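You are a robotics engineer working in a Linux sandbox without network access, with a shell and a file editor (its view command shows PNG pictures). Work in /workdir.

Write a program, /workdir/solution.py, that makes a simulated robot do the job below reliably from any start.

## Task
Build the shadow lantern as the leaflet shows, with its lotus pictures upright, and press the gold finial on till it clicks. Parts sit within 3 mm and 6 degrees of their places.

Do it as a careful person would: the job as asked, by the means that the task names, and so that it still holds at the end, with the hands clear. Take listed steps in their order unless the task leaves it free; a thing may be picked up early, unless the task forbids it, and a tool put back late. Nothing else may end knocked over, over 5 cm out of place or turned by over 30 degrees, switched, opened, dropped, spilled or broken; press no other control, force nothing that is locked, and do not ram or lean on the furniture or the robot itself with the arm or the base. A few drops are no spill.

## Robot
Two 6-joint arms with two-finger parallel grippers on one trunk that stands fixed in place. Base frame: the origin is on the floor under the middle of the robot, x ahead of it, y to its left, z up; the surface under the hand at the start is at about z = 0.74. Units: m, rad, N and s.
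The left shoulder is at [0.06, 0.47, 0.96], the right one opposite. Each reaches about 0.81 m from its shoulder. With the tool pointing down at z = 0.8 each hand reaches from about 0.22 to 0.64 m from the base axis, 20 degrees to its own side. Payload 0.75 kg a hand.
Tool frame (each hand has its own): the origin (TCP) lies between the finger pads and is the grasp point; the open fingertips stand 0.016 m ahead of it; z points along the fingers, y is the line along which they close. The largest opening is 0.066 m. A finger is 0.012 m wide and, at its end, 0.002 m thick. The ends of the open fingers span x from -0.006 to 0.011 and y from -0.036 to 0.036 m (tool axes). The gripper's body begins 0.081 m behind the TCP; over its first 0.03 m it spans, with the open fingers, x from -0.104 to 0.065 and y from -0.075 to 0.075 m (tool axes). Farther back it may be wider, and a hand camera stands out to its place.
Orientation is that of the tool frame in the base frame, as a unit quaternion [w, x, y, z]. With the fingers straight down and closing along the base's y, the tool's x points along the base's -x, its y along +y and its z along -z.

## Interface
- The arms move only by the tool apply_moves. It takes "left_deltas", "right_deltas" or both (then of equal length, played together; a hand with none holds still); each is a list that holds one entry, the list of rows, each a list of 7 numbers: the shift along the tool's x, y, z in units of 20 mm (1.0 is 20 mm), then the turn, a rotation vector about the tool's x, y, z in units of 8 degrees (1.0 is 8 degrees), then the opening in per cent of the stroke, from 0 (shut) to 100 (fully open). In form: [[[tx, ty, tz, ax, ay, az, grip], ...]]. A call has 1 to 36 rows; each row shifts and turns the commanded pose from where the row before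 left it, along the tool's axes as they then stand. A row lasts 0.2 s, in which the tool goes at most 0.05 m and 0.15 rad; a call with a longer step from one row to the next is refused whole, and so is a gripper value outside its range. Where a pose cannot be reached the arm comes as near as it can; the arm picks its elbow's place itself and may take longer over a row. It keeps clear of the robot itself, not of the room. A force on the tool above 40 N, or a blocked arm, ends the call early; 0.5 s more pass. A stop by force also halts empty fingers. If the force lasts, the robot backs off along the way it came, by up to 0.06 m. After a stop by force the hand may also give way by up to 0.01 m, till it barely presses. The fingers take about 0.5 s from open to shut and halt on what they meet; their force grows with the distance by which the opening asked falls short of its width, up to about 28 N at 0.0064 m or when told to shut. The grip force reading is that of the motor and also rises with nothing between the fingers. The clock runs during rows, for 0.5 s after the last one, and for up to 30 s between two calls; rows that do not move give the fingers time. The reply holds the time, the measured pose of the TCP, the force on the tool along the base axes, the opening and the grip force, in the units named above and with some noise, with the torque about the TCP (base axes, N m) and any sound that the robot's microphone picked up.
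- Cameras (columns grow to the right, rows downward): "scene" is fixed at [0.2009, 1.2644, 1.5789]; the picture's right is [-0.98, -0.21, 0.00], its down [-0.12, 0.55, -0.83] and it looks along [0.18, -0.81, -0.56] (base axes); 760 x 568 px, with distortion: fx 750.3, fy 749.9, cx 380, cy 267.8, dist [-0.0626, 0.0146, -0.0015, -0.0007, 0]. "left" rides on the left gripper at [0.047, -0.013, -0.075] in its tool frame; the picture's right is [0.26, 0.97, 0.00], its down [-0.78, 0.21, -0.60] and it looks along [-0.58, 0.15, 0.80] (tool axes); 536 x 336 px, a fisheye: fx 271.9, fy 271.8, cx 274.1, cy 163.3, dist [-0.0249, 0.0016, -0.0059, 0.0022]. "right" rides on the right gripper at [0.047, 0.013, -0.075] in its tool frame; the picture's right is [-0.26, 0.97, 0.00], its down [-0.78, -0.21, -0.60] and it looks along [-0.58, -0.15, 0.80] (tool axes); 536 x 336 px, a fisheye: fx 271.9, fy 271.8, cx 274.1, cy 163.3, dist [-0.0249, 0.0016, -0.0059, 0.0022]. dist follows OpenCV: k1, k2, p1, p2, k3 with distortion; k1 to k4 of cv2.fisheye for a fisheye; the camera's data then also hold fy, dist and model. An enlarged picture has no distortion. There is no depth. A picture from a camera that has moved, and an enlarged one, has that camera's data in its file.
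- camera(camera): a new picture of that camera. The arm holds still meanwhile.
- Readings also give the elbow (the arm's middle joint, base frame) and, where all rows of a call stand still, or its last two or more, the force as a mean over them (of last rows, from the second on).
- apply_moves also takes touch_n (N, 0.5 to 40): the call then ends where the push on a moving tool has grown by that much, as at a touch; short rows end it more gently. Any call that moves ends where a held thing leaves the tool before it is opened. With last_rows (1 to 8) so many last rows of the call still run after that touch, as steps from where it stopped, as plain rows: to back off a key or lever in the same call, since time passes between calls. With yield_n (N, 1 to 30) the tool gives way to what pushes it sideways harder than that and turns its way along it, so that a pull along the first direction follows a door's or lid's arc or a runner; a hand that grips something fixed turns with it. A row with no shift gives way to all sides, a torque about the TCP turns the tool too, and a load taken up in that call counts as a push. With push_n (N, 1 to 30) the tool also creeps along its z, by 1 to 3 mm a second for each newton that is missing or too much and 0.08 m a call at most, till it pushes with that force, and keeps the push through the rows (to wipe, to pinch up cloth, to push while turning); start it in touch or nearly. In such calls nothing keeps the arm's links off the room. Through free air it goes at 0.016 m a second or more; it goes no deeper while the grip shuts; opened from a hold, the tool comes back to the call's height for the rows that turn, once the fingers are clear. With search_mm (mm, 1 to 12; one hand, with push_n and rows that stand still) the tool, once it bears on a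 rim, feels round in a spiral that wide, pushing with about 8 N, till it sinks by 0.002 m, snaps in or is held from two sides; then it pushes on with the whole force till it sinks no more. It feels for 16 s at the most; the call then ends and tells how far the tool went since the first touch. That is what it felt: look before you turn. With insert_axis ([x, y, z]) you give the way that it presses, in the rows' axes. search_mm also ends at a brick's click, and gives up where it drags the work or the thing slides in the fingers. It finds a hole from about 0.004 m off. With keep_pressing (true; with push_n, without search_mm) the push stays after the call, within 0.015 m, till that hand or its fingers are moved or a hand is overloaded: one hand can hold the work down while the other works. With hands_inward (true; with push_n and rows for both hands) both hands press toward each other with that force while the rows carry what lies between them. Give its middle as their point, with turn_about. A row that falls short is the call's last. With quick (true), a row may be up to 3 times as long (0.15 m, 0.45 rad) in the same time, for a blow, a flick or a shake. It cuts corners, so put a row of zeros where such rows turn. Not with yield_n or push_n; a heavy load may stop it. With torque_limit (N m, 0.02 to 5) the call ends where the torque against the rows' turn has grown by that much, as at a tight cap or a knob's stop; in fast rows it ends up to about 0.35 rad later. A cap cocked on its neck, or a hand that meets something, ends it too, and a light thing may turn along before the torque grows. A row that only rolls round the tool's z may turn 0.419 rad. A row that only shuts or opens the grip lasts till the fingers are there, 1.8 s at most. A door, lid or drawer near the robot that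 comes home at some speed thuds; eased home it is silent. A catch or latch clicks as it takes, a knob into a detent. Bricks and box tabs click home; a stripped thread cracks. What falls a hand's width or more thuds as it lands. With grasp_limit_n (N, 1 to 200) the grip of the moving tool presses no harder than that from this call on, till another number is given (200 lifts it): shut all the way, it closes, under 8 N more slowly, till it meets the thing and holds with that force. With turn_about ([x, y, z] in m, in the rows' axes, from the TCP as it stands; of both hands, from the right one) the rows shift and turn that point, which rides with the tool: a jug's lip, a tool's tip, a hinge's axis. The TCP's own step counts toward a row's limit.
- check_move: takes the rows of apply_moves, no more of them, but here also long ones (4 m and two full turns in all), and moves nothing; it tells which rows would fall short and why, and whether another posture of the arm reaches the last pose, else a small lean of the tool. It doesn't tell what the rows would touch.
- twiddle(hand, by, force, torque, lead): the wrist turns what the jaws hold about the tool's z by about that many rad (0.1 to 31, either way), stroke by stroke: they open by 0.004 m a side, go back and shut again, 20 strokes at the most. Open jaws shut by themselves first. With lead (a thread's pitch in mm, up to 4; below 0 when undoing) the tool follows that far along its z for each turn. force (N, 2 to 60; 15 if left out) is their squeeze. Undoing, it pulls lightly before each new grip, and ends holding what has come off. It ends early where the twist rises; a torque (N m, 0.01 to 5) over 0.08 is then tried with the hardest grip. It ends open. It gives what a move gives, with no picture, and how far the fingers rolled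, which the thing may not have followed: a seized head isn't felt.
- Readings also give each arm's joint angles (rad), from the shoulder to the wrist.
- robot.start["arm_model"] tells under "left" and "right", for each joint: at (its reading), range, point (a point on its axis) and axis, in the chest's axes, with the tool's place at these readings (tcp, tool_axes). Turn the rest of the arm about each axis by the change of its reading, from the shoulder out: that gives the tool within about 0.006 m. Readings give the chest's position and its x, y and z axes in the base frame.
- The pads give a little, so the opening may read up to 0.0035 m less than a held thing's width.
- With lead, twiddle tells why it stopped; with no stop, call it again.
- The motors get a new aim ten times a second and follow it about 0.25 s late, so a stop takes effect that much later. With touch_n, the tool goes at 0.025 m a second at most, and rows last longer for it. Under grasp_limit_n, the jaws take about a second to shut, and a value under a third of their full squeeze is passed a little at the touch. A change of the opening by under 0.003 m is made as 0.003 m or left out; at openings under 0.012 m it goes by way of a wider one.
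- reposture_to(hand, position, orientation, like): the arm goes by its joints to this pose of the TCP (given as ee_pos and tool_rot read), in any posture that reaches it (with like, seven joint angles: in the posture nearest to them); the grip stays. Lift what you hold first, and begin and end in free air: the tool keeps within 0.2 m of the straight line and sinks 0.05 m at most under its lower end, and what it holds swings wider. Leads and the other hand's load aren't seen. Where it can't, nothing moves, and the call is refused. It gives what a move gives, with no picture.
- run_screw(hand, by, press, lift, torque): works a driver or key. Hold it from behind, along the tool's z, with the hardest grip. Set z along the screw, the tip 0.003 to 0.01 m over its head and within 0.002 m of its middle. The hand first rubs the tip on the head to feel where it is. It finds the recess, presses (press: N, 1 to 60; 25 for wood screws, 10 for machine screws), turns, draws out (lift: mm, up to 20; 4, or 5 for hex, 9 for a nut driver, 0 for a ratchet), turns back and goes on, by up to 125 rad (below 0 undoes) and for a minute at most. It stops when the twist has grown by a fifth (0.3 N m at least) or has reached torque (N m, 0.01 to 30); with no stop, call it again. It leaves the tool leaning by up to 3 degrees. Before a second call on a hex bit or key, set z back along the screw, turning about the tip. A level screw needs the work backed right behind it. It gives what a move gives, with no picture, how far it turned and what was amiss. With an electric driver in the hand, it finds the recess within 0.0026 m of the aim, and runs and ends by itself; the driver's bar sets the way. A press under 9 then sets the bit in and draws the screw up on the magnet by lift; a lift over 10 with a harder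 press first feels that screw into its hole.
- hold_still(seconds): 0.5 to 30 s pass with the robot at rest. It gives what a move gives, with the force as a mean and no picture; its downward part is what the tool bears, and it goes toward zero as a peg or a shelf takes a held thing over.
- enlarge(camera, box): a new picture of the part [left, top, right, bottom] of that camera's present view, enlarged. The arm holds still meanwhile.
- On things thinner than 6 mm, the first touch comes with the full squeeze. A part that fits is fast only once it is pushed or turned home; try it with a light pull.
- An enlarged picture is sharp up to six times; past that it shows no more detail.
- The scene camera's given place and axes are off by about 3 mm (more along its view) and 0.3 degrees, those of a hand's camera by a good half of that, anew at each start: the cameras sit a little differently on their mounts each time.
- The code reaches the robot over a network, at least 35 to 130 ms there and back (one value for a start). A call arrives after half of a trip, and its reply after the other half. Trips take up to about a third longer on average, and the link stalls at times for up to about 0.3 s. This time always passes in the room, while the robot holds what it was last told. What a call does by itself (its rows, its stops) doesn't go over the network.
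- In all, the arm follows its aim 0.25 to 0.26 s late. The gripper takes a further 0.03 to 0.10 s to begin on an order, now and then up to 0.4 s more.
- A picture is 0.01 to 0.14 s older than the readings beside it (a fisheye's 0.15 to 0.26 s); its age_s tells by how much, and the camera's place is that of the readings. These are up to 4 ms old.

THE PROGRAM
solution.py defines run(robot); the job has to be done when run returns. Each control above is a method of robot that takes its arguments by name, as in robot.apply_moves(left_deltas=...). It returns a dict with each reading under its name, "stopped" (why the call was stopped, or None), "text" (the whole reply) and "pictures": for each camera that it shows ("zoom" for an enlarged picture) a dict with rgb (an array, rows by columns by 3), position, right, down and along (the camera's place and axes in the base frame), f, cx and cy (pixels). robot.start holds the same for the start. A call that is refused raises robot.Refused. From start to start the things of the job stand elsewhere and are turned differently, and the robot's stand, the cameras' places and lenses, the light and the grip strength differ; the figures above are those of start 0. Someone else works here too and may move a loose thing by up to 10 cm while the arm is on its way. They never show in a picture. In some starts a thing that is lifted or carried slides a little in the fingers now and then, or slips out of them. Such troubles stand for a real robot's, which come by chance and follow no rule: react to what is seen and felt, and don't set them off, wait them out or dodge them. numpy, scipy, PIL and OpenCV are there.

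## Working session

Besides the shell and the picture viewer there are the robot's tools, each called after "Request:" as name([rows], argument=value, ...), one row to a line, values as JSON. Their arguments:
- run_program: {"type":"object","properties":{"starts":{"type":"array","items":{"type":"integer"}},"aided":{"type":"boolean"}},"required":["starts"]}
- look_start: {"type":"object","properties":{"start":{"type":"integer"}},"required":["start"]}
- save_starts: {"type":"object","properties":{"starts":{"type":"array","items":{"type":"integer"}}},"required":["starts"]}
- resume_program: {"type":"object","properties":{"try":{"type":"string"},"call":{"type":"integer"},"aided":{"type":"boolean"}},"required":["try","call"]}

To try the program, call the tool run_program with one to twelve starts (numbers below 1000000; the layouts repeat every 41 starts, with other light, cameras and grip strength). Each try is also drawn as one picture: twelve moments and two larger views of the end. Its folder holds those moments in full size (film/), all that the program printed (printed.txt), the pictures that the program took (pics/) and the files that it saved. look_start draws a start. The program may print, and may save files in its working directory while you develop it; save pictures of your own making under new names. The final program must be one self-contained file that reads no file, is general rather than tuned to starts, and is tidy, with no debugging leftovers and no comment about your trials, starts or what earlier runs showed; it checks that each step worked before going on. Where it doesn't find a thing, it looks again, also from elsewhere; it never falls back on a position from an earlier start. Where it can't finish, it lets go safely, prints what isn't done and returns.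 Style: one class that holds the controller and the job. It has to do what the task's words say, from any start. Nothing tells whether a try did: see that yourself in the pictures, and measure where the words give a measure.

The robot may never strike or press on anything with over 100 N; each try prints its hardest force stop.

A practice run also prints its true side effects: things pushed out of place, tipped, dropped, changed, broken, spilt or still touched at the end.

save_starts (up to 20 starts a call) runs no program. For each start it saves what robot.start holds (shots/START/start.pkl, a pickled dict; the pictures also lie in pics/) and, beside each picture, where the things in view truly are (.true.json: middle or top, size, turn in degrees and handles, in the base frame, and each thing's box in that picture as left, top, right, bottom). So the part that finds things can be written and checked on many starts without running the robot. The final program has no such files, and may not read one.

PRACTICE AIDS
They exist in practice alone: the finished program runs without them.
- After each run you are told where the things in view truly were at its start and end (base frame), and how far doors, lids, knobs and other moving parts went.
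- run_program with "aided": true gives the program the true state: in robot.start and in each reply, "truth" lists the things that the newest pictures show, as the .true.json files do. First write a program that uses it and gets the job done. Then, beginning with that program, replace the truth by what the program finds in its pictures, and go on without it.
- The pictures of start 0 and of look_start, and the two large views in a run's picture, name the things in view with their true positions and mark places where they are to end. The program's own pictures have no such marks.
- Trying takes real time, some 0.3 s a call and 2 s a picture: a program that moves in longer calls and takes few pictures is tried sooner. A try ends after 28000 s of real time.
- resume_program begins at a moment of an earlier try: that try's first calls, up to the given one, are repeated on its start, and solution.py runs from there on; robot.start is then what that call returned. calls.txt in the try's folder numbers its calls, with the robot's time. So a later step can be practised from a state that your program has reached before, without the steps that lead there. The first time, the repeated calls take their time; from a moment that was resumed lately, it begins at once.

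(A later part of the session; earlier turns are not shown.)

```bash
cd /workdir/runs/023_start4 && grep -v -E "follow|enlarge|vantage|route|adjust|locate" log.txt | awk '$1>=960' | head -90 | sed -E 's/ cpu.*//; s/ -> None//' | cut -c1-190
```

```text
  963 #494     agree post 4 0.79 ['v126', 'v127', 'v128']
  963 #494     agree base 0.90 ['v126', 'v127', 'v128']
  963 #494   sight_load left post inhand [  0.6  -1.  130.2] ax[1.3 0.5] rel [ 0.  -1.1 23.3] ax[0.1 0. ] base [466.4   9.8 740. ]  yaw -96.96 mine-true [ 1.3 -2.9 -0.7] tilt 0
  977 #500   settle left T[422.   70.5 902.7] miss [-0.2  1.2 -2. ] 
  981 #503   lower left T[422.   70.5 877.7] -> True  
  983 #504   release left w 32.3  
  986 #508    agree post 4 0.88 ['v129', 'v130']
  986 #508  check_seat post 4 post -> [0.878,[-0.24, 0.01, 0.85, -0.86, 0.61, 14.88]] True mine-true [ 1.4 -3.   0. ] tilt 0 
  986 #508 CHECKPOINT 
  986 #508 install 
  986 #508 > install panel
  986 #508  > pick panel 3 panel
  996 #513   examine right panel 3 -> True [ 443.3 -381.   748.8] ax[-2.   0.2] mine-true [-0.8 -3.9 -1.3] tilt 2 
  996 #513   plan panel 3 panel -> rec cost 2.1 right panel tool z [0.11, 0.86, -0.5] 
 1002 #517   still_there right panel 3 -> True  
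 1004 #519   settle right T[ 437.2 -357.7  867.2] miss [ 0.4  0.3 -1.1] 
 1007 #521   grip right panel 3 w 3.1 [112.4  -0.2  39. ] ax[-49.5   0.5] 
 1010 #523  plan panel 3 panel -> rec cost 1.5 right panel tool z [0.1, 0.86, -0.5] 
 1010 #523  > place right rec
 1022 #528     agree panel 3 0.61 ['v134', 'v135']
 1022 #528     agree base 0.91 ['v134', 'v135']
 1022 #528   sight_load right panel inhand [110.7  -0.7  39.8] ax[-49.4   0.7] rel [ -2.9   0.7 156.9] ax[ 0.2 -0.2] base [466.6  10.1 740. ]  yaw -97.25 mine-true [ 0.  -3.2  0.2] tilt 1 
 1026 #530   settle right T[ 524.7   24.7 1022.8] miss [-0.2  0.3 -0.5] 
 1039 #535     agree panel 3 0.78 ['v136', 'v137', 'v138']
 1039 #535     agree base 0.84 ['v136', 'v137', 'v138']
 1039 #535   sight_load right panel inhand [110.   -0.4  39.9] ax[-49.2   0.2] rel [  0.3   0.5 137.8] ax[0.3 0.8] base [466.    9.5 740. ]  yaw -96.77 mine-true [ 0.9 -2.8  1.1] tilt 1
 1054 #541   settle right T[ 523.    25.  1022.3] miss [ 0.8 -0.   0.7] 
 1055 #542   lower right T[523.   25.  882.3] -> False  
 1060 #544   settle right T[ 523.    25.  1022.3] miss [0.7 0.  0.3] 
 1072 #549     agree panel 3 0.75 ['v139', 'v140', 'v141']
 1072 #549     agree base 0.89 ['v139', 'v140', 'v141']
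 1072 #549   sight_load right panel inhand [110.7  -0.5  40. ] ax[-49.3   0.3] rel [  1.1   1.  137.7] ax[-0.4 -0.1] base [466.    9.6 740. ]  yaw -96.72 mine-true [ 0.4 -2.7  0. ] tilt 0
 1086 #555   settle right T[ 523.1   24.9 1022.9] miss [0.3 1.2 1.4] 
 1088 #556   lower right T[523.1  24.9 882.9] -> False  
 1101 #562   settle right T[ 523.1   24.9 1022.9] miss [-0.3 -0.2  0.4] 
 1115 #567     agree panel 3 0.67 ['v142', 'v143', 'v144']
 1115 #567     agree base 0.87 ['v142', 'v143', 'v144']
 1115 #567   sight_load right panel inhand [110.2  -0.6  40.3] ax[-49.3   0.2] rel [  0.2   0.4 139.6] ax[-0.1  0.1] base [465.6   9.6 740. ]  yaw -96.74 mine-true [ 0.7 -3.   0.9] tilt 0
 1128 #572   settle right T[ 522.4   24.3 1022.6] miss [ 0.1 -0.4 -0.4] 
 1138 #577   lower right T[522.4  24.3 882.6] -> False  
 1158 #584   settle right T[ 522.4   24.3 1022.6] miss [-0.9  0.  -4.4] 
 1173 #589     agree panel 3 0.72 ['v145', 'v146', 'v147']
 1173 #589     agree base 0.91 ['v145', 'v146', 'v147']
 1173 #589   sight_load right panel inhand [112.1  -0.   38.8] ax[-49.3   0.1] rel [  3.1  -1.7 136. ] ax[-0.1  0.2] base [466.6   9.4 740. ]  yaw -96.77 mine-true [ 0.3 -4.8 -0.7] tilt 0
 1189 #595   settle right T[ 524.3   26.5 1023.5] miss [-0.2  0.5 -1.9] 
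 1195 #598   lower right T[524.3  26.5 883.5] -> False  
 1195 #598  ! place RuntimeError the panel 3 does not go into its place
 1195 #598  PRINT Trying again, since the panel 3 does not go into its place.
 1195 #598  > recover
 1200 #600  plan panel 3 panel -> rec cost 1.6 right panel tool z [0.1, 0.85, -0.51] 
 1200 #600  > place right rec
 1217 #606     agree panel 3 0.88 ['v148', 'v149']
 1217 #606     agree base 0.87 ['v148', 'v149']
 1217 #606   sight_load right panel inhand [112.2   0.1  39.5] ax[-49.1  -0.1] rel [ -0.4   1.7 155. ] ax[0.2 0.3] base [465.6   8.8 740. ]  yaw -97.07 mine-true [ 0.2 -5.  -0.7] tilt 0 
 1233 #613   settle right T[ 523.    25.8 1023.9] miss [ 0.2 -0.2  0.2] 
 1245 #618     agree panel 3 0.85 ['v150', 'v151', 'v152']
 1245 #618     agree base 0.89 ['v150', 'v151', 'v152']
 1245 #618   sight_load right panel inhand [112.6   0.3  39. ] ax[-49.3  -0.4] rel [  1.5   0.5 141.9] ax[-0.4  0.1] base [466.1   8.5 740. ]  yaw -96.77 mine-true [ 0.2 -5.  -0.8] tilt 0
 1260 #624   settle right T[ 522.8   25.6 1024. ] miss [ 1.1 -0.9  2.4] 
 1263 #626   lower right T[522.8  25.6 884. ] -> False  
 1269 #628   settle right T[ 522.8   25.6 1024. ] miss [ 0.1 -0.2  1.4] 
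 1287 #634     agree panel 3 0.88 ['v153', 'v154', 'v155']
 1287 #634     agree base 0.83 ['v153', 'v154', 'v155']
 1287 #634   sight_load right panel inhand [111.5   0.2  39.9] ax[-49.3  -0.1] rel [  0.4   0.6 141.7] ax[-0.2 -0.5] base [465.7   9.1 740. ]  yaw -96.79 mine-true [ 0.4 -3.6  0. ] tilt 1
 1303 #640   settle right T[ 522.9   24.8 1023.6] miss [ 0.7  0.7 -0.1] 
 1320 #647   lower right T[522.9  24.8 883.6] -> True  
 1322 #648   release right w 20.1  
 1326 #652    agree panel 3 1.00 ['v156', 'v157']
 1326 #652  check_seat panel 3 panel -> [1,[0.46, 0.28, 0.87, -4.93, 5.49, 0.39]] True mine-true [-0.7 -3.4 -0.7] tilt 0 
 1326 #652 CHECKPOINT 
 1326 #652 install 
 1326 #652 > install panel
 1326 #652  > pick panel 1 panel
 1335 #657   examine right panel 1 -> True [ 432.2 -248.2  749. ] ax[-1.9 -0.1] mine-true [ 0.3 -3.3 -1. ] tilt 2 
 1335 #657   plan panel 1 panel -> rec cost 1.1 right panel tool z [0.7, -0.08, -0.71] 
 1340 #660   still_there right panel 1 -> True  
 1343 #663   settle right T[ 425.7 -224.3  867.8] miss [-0.3 -0.2 -0. ] 
 1345 #665   grip right panel 1 w 3.1 [101.1   0.5  66.8] ax[-40.6  -0.3] 
 1349 #667  plan panel 1 panel -> rec cost 0.5 right panel tool z [0.7, -0.09, -0.71] 
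 1349 #667  > place right rec
 1361 #672     agree panel 1 0.90 ['v161', 'v162']
 1361 #672     agree base 0.87 ['v161', 'v162']
 1361 #672   sight_load right panel inhand [100.5   0.1  64.9] ax[-40.6   0.5] rel [ -1.    0.9 161.2] ax[0.3 0.8] base [465.6   8.3 740. ]  yaw -96.46 mine-true [-0.1 -2.5  1.5] tilt 0 
 1376 #679   settle right T[ 484.   -49.8 1024.3] miss [-1.   0.1 -3. ] 
 1401 #684     agree panel 1 0.83 ['v163', 'v164', 'v165']
 1402 #684     agree base 0.75 ['v163', 'v164', 'v165']
 1402 #684   sight_load right panel inhand [102.3   0.   66.3] ax[-41.    0.1] rel [ -0.3  -2.4 135.4] ax[ 0.7 -0.3] base [466.1   9.2 740. ]  yaw -96.83 mine-true [ 0.7 -3.2 -1.3] tilt 0
 1416 #690   settle right T[ 483.3  -48.2 1026.8] miss [ 0.  -0.2 -0.9] 
 1426 #695   lower right T[483.3 -48.2 886.8] -> False  
 1445 #702   settle right T[ 483.3  -48.2 1026.8] miss [-0.5 -0.4 -3.7] 
```

```bash
cd /workdir/runs/023_start4 && grep -E "#(54[12]|55[56]|57[2-7]|59[5-8]|62[4-6]|64[0-7]|69[0-5]) " log.txt | grep -E "follow|lower" | sed -E 's/ -> None//' | cut -c1-150; echo; grep -v -E "follow|enlarge|vantage|route|adjust|locate" log.txt | awk '$1>=1446' | grep -E "agree panel|lower|PRINT|plan |examine|END" | sed -E 's/ cpu.*//; s/ -> None//' | cut -c1-130 | head -70
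```

```text
 1054 #541    follow right a(6, 6) dq [ 0.4  0.4 -2.9 -1.5  0.  -1.2] e [ 0.6 -0.1  0.7] w 3.1 F [-0.5  0.   0.8] -+++-- 
 1055 #542    follow right a(4, 6) dq [ 0.5 -2.9 -4.5 -1.1 -1.4 -1. ] e [ 0.4 -0.1  3.6] w 3.1 F [0.4 0.9 1.2] -+++-- 
 1055 #542   lower right T[523.   25.  882.3] -> False  
 1086 #555    follow right a(6, 6) dq [-1.3 -0.2 -2.6  0.6  2.5 -1.1] e [0.  0.9 1.4] w 3.1 F [3.5 2.7 2.3] -+++-- 
 1088 #556    follow right a(4, 6) dq [-0.6 -4.1 -1.1  0.4  2.3 -0.6] e [0.  0.3 3.4] w 3.1 F [1.6 2.5 2. ] -+++-- 
 1088 #556   lower right T[523.1  24.9 882.9] -> False  
 1128 #572    follow right a(6, 6) dq [ 1.3  0.3  1.3  3.2 -1.7  4.5] e [ 0.1 -0.5 -0.4] w 3.1 F [1.2 1.6 2.2] -+++-- 
 1130 #573    follow right a(4, 6) dq [ 2.2 -1.8 -2.8  0.8 -5.6  0.7] e [ 0.2 -0.9  2.1] w 3.1 F [-2.2 -1.3  1.7] -+++-- 
 1132 #574    follow right a(2, 6) dq [ 2.8 -2.6 -0.7  1.8 -6.   2.9] e [ 0.1 -1.2  1.9] w 3.1 F [-1.4 -0.6  0.3] -+++-- 
 1133 #575    follow right a(2, 6) dq [ 2.9 -3.7 10.6 -1.6  5.6 -1.5] e [ 1.3 -2.4 -1.8] w 3.1 F [3.  2.1 2.2] -+++-- 
 1135 #576    follow right a(2, 6) dq [ 2.7 -7.4  5.4 -8.6  3.9 -6.2] e [ 1.6 -2.5  1.8] w 3.1 F [1.  0.3 1.2] -+++-- 
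 1138 #577    follow right a(7, 6) dq [ 2.8 -9.2  4.  -8.7  0.4 -4.4] e [ 1.1 -2.4  3.4] w 3.1 F [0.6 0.5 1.3] -+++-- 
 1138 #577   lower right T[522.4  24.3 882.6] -> False  
 1189 #595    follow right a(6, 6) dq [-0.9  4.4 -2.7 -0.1 -1.3  1.5] e [-0.2  0.7 -2. ] w 3.1 F [3.7 3.1 1.6] -+++-- 
 1191 #596    follow right a(4, 6) dq [-1.4  0.3  1.1 -1.3 -0.   2.4] e [-0.7  0.5 -0.8] w 3.1 F [3.5 2.8 1.2] -+++-- 
 1193 #597    follow right a(2, 6) dq [-0.2 -0.4 -1.1  2.7 -1.4  5.6] e [-0.4  0.4  1. ] w 3.1 F [2.7 2.1 1.3] -+++-- 
 1195 #598    follow right a(2, 6) dq [-0.3 -5.1 -1.2  3.5 -1.1  4.6] e [-0.5  0.4  4.3] w 3.1 F [2.1 1.1 2.2] -+++-- 
 1195 #598   lower right T[524.3  26.5 883.5] -> False  
 1260 #624    follow right a(6, 6) dq [ 0.2 -4.6  0.1 -6.   1.6 -2.2] e [ 0.5 -0.8  2.4] w 3.1 F [5.1 3.  1.7] -+++-- 
 1262 #625    follow right a(4, 6) dq [ 0.3 -6.7  8.6 -0.9  4.   0.6] e [-0.2 -1.   1. ] w 3.1 F [4.6 4.1 0.7] -+++-- 
 1263 #626    follow right a(2, 6) dq [ 0.3 -9.9  1.1 -2.7  0.3 -1.5] e [-0.2 -0.7  5.8] w 3.1 F [3.7 2.3 1.1] -+++-- 
 1263 #626   lower right T[522.8  25.6 884. ] -> False  
 1303 #640    follow right a(6, 6) dq [-0.1  2.1 -2.3  2.2  1.7  2.2] e [ 0.5  0.5 -0. ] w 3.1 F [0.7 0.2 2.4] -+++-- 
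 1305 #641    follow right a(3, 6) dq [ 0.   0.8 -4.8  2.5 -0.5  2.5] e [0.3 0.5 1.7] w 3.1 F [-0.6  1.2  1.2] -+++-- 
 1306 #642    follow right a(2, 6) dq [-0.1 -2.2  5.9  5.4  1.9  7.9] e [-0.6 -0.  -0.2] w 3.1 F [0.8 2.2 2.1] -+++-- 
 1308 #643    follow right a(2, 6) dq [ 0.7 -0.5 -3.4 -7.3 -1.  -8.3] e [ 0.8 -0.6  0.8] w 3.1 F [1.2 1.2 1.4] -+++-- 
 1310 #644    follow right a(2, 6) dq [ 0.6  3.6 -6.5 -7.2 -1.6 -9.4] e [ 1.1 -0.3 -0.7] w 3.1 F [1.3 1.6 2.1] -+++-- 
 1313 #645    follow right a(7, 6) dq [ 1.2 -4.1  2.8 -6.8  0.5 -7.8] e [ 0.5 -1.3  0.8] w 3.1 F [0.5 0.1 1.7] -+++-- 
 1316 #646    follow right a(8, 6) dq [  0.7  -5.1   1.4  -7.6   0.5 -11. ] e [ 0.4 -1.   1.9] w 3.1 F [ 1.4 -0.4  2.7] -+++-- 
 1320 #647    follow right a(10, 6) dq [  0.1 -10.3   8.   -6.9   7.4  -9.3] e [ 0.7 -1.3  2.9] w 3.1 F [0.2 0.5 2.7] -+++-- 
 1320 #647   lower right T[522.9  24.8 883.6] -> True  
 1416 #690    follow right a(6, 6) dq [ 0.4  1.4  0.1 -1.   1.6 -4.7] e [ 0.2  0.2 -0.9] w 3.1 F [2.  4.  0.7] -++--+ 
 1417 #691    follow right a(3, 6) dq [ 1.  -0.8  3.1  0.4  4.2 -5.3] e [ 0.4 -0.1 -0.4] w 3.1 F [0.9 3.4 1.7] -++--+ 
 1419 #692    follow right a(2, 6) dq [ 1.1 -1.  -4.2  3.2 -1.5 -3.8] e [ 1.1 -0.4  2.5] w 3.1 F [0.5 0.7 1.5] -++--+ 
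 1421 #693    follow right a(2, 6) dq [ 0.9 -4.2  1.9  4.5 -1.4 -0.7] e [ 0.6 -1.3  2.3] w 3.1 F [-0.1  1.6  1.7] -++--+ 
 1422 #694    follow right a(2, 6) dq [ 0.8 -5.1  2.9  4.2 -0.9 -1.3] e [ 0.4 -1.3  2.4] w 3.1 F [0.3 0.8 2. ] -++--+ 
 1426 #695    follow right a(7, 6) dq [ 1.3 -3.5 -6.6  0.3 -6.6 -4.4] e [ 1.  -0.8  4.3] w 3.1 F [-0.1 -1.1  1.3] -++--+ 
 1426 #695   lower right T[483.3 -48.2 886.8] -> False  

 1468 #705     agree panel 1 0.92 ['v166', 'v167']
 1490 #714   lower right T[488.7 -48.9 885.9] -> False  
 1532 #727     agree panel 1 0.80 ['v168', 'v169', 'v170']
 1550 #735   lower right T[484.2 -47.6 885.6] -> False  
 1588 #747     agree panel 1 0.93 ['v171', 'v172', 'v173']
 1611 #757   lower right T[485.6 -49.5 885.3] -> False  
 1611 #757  PRINT Trying again, since the panel 1 does not go into its place.
 1615 #759  plan panel 1 panel -> rec cost 0.6 right panel tool z [0.7, -0.08, -0.71] 
 1629 #765     agree panel 1 0.91 ['v174', 'v175']
 1664 #778     agree panel 1 0.91 ['v176', 'v177', 'v178']
 1689 #789   lower right T[485.5 -48.4 886.7] -> False  
 1724 #802     agree panel 1 0.88 ['v179', 'v180', 'v181']
 1745 #812   lower right T[483.9 -49.9 885.2] -> False  
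 1768 #820     agree panel 1 0.80 ['v182', 'v183', 'v184']
 1780 #826   lower right T[485.8 -48.9 887.3] -> False  
 1812 #839     agree panel 1 0.92 ['v185', 'v186', 'v187']
 1826 #846   lower right T[484.6 -49.8 885.3] -> False  
 1826 #846  PRINT Trying again, since the panel 1 does not go into its place.
 1828 #848  plan panel 1 panel -> rec cost 0.6 right panel tool z [0.7, -0.09, -0.71] 
 1841 #854     agree panel 1 0.93 ['v188', 'v189']
 1871 #867     agree panel 1 0.85 ['v190', 'v191', 'v192']
 1892 #878   lower right T[485.  -48.6 883.2] -> False  
 1922 #890     agree panel 1 0.90 ['v193', 'v194', 'v195']
 1938 #899   lower right T[484.1 -49.7 885.6] -> False  
 1963 #908     agree panel 1 0.86 ['v196', 'v197', 'v198']
 1984 #919   lower right T[485.1 -49.6 885.1] -> False  
 2006 #928     agree panel 1 0.96 ['v199', 'v200', 'v201']
 2020 #935   lower right T[484.2 -48.1 886.1] -> False  
 2020 #935  PRINT Trying again, since the panel 1 does not go into its place.
 2022 #937  plan panel 1 panel -> rec cost 0.5 right panel tool z [0.7, -0.07, -0.71] 
 2035 #943     agree panel 1 0.83 ['v202', 'v203']
 2068 #956     agree panel 1 0.79 ['v204', 'v205', 'v206']
 2090 #967   lower right T[486.  -49.3 881.4] -> False  
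 2126 #980     agree panel 1 0.94 ['v207', 'v208', 'v209']
 2150 #991   lower right T[485.1 -49.4 885.9] -> False  
 2188 #1004     agree panel 1 0.91 ['v210', 'v211', 'v212']
 2205 #1011   lower right T[485.4 -48.7 886.6] -> False  
 2238 #1024     agree panel 1 0.92 ['v213', 'v214', 'v215']
 2257 #1033   lower right T[484.4 -49.  885.6] -> False  
 2257 #1033  PRINT Trying again, since the panel 1 does not go into its place.
 2261 #1035  plan panel 1 panel -> rec cost 0.6 right panel tool z [0.7, -0.08, -0.71] 
 2273 #1041     agree panel 1 0.94 ['v216', 'v217']
 2308 #1052     agree panel 1 0.86 ['v218', 'v219', 'v220']
 2331 #1063   lower right T[485.9 -48.7 886.7] -> False  
 2381 #1076     agree panel 1 0.82 ['v221', 'v222', 'v223']
 2397 #1083   lower right T[484.  -48.  885.8] -> False  
 2432 #1094     agree panel 1 0.86 ['v224', 'v225', 'v226']
 2451 #1104   lower right T[485.6 -48.7 885.4] -> False  
 2483 #1117     agree panel 1 0.78 ['v227', 'v228', 'v229']
 2487 #1119   lower right T[484.6 -49.2 885.5] -> False  
 2487 #1119  PRINT Trying again, since the panel 1 does not go into its place.
 2490 #1121  plan panel 1 panel -> rec cost 0.6 right panel tool z [0.7, -0.08, -0.71] 
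 2503 #1127     agree panel 1 0.88 ['v230', 'v231']
 2523 #1136     agree panel 1 0.98 ['v232', 'v233', 'v234']
 2542 #1145   lower right T[485.2 -49.  885.7] -> False  
 2570 #1155     agree panel 1 0.85 ['v235', 'v236', 'v237']
 2598 #1166   lower right T[484.3 -49.2 885.4] -> False  
 2657 #1179     agree panel 1 0.85 ['v238', 'v239', 'v240']
 2687 #1190   lower right T[486.2 -49.2 885.3] -> False  
 2727 #1203     agree panel 1 0.80 ['v241', 'v242', 'v243']
 2744 #1210   lower right T[484.5 -48.1 885.3] -> False  
 2744 #1210  PRINT Trying again, since the panel 1 does not go into its place.
 2747 #1212  plan panel 1 panel -> rec cost 0.5 right panel tool z [0.7, -0.07, -0.71] 
 2762 #1218     agree panel 1 0.90 ['v244', 'v245']
 2805 #1227     agree panel 1 0.82 ['v246', 'v247', 'v248']
 2829 #1237   lower right T[486.  -48.4 884.4] -> False  
 2879 #1250     agree panel 1 0.86 ['v249', 'v250', 'v251']
 2904 #1260   lower right T[482.1 -47.9 884. ] -> False  
 2930 #1272     agree panel 1 0.84 ['v252', 'v253', 'v254']
 2951 #1280   lower right T[480.5 -47.7 884.9] -> False  
```

```bash
cd /workdir; for s in 0 2 4; do echo S$s; grep -B4 -E "! sight_load|still_there.*False|examine.*False" runs/023_start$s/log.txt | grep -E "agree|!|False|enlarge" | sed -E 's/ cpu.*//' | cut -c1-120 | grep -v enlarge | head -24; done; ls runs/023_start0/o | grep -E "v7[0-3]"
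```

```text
S0
  393 #226     agree drum 1 0.27 ['v70', 'v71']
  393 #226   ! sight_load RuntimeError the drum 1 was not seen clearly
 2159 #1041     agree panel 3 0.90 ['v217', 'v218', 'v219']
 2159 #1041     agree base 0.27 ['v217', 'v218', 'v219']
 2159 #1041   ! sight_load RuntimeError the panel 3 was not seen clearly
 2175 #1049     agree panel 3 0.91 ['v220', 'v221']
 2175 #1049     agree base 0.29 ['v220', 'v221']
 2175 #1049   ! sight_load RuntimeError the panel 3 was not seen clearly
 2189 #1057     agree panel 3 0.89 ['v222', 'v223']
 2189 #1057     agree base 0.11 ['v222', 'v223']
 2189 #1057   ! sight_load RuntimeError the panel 3 was not seen clearly
 2204 #1065     agree panel 3 0.88 ['v224', 'v225']
 2204 #1065     agree base 0.27 ['v224', 'v225']
 2204 #1065   ! sight_load RuntimeError the panel 3 was not seen clearly
 2244 #1085     agree panel 3 0.91 ['v228', 'v229', 'v230']
 2244 #1085     agree base 0.37 ['v228', 'v229', 'v230']
 2244 #1085   ! sight_load RuntimeError the panel 3 was not seen clearly
 2364 #1138     agree panel 3 0.92 ['v239', 'v240', 'v241']
 2364 #1138     agree base 0.31 ['v239', 'v240', 'v241']
 2364 #1138   ! sight_load RuntimeError the panel 3 was not seen clearly
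 2449 #1175     agree panel 3 0.88 ['v247', 'v248', 'v249']
 2449 #1175     agree base 0.36 ['v247', 'v248', 'v249']
 2449 #1175   ! sight_load RuntimeError the panel 3 was not seen clearly
S2
  971 #426     agree post 3 0.80 ['v118']
  971 #426     agree base 0.40 ['v118']
  971 #426   ! sight_load RuntimeError the post 3 was not seen clearly
 1069 #456     agree post 3 0.83 ['v123', 'v124']
 1069 #456     agree base 0.36 ['v123', 'v124']
 1069 #456   ! sight_load RuntimeError the post 3 was not seen clearly
 1959 #852   still_there left panel 3 -> False  
 2014 #896     examine right panel 3 -> False [ 186.  -441.   741.9] ax[  0.  -57.3] mine-true [-315.  -254.   -67.1] ti
 2056 #930      vantage right a(8, 3) -> False 
 2057 #930     examine right panel 3 -> False [ 186.  -441.   741.9] ax[  0.  -57.3] mine-true [-315.  -254.   -67.1] ti
 2103 #966     examine right panel 3 -> False [ 182.  -425.   741.9] ax[  0.  -57.3] mine-true [-319.  -238.   -67.1] ti
 2109 #970     examine right panel 3 -> False [ 186.  -329.   741.9] ax[  0.  -57.3] mine-true [-315.  -142.   -67.1] ti
 2155 #1006     examine right panel 3 -> False [ 186.  -421.   741.9] ax[  0.  -57.3] mine-true [-315.  -234.   -67.1] t
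 2160 #1010     examine right panel 3 -> False [ 170.  -341.   741.9] ax[  0.  -57.3] mine-true [-331.  -154.   -67.1] t
S4
 2966 #1288     agree panel 1 0.71 ['v255', 'v256', 'v257']
 2966 #1288     agree base 0.00 ['v255', 'v256', 'v257']
 2966 #1288   ! sight_load RuntimeError the panel 1 was not seen clearly
 2979 #1296     agree panel 1 0.85 ['v258', 'v259']
 2979 #1296     agree base 0.04 ['v258', 'v259']
 2979 #1296   ! sight_load RuntimeError the panel 1 was not seen clearly
 3008 #1313     agree panel 1 0.34 ['v262', 'v263', 'v264']
 3008 #1313   ! sight_load RuntimeError the panel 1 was not seen clearly
 3309 #1446     agree panel 1 0.62 ['v287', 'v288', 'v289']
 3309 #1446     agree base 0.15 ['v287', 'v288', 'v289']
 3309 #1446   ! sight_load RuntimeError the panel 1 was not seen clearly
 3327 #1454     agree panel 1 0.60 ['v290', 'v291']
 3327 #1454     agree base 0.03 ['v290', 'v291']
 3327 #1454   ! sight_load RuntimeError the panel 1 was not seen clearly
 3343 #1462     agree panel 1 0.47 ['v292', 'v293']
 3343 #1462     agree base 0.08 ['v292', 'v293']
 3343 #1462   ! sight_load RuntimeError the panel 1 was not seen clearly
 3356 #1470     agree panel 1 0.39 ['v294', 'v295']
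 3356 #1470   ! sight_load RuntimeError the panel 1 was not seen clearly
v71_drum1_locate.jpg
v71_drum1_sight_load.jpg
v73_base_sight_load.jpg
v73_drum1_locate.jpg
v73_drum1_sight_load.jpg
```

```bash
cd /workdir && python3 - <<'E'
import cv2,numpy as np
fs=['runs/023_start0/o/v71_drum1_sight_load.jpg','runs/023_start0/o/v219_base_sight_load.jpg','runs/023_start2/o/v124_base_sight_load.jpg']
ims=[cv2.imread(f) for f in fs]; W=max(i.shape[1] for i in ims)
cv2.imwrite('tmp/m.png',np.vstack([np.pad(i,((0,0),(0,W-i.shape[1]),(0,0))) for i in ims]))
E
```

```text
(no output)
```

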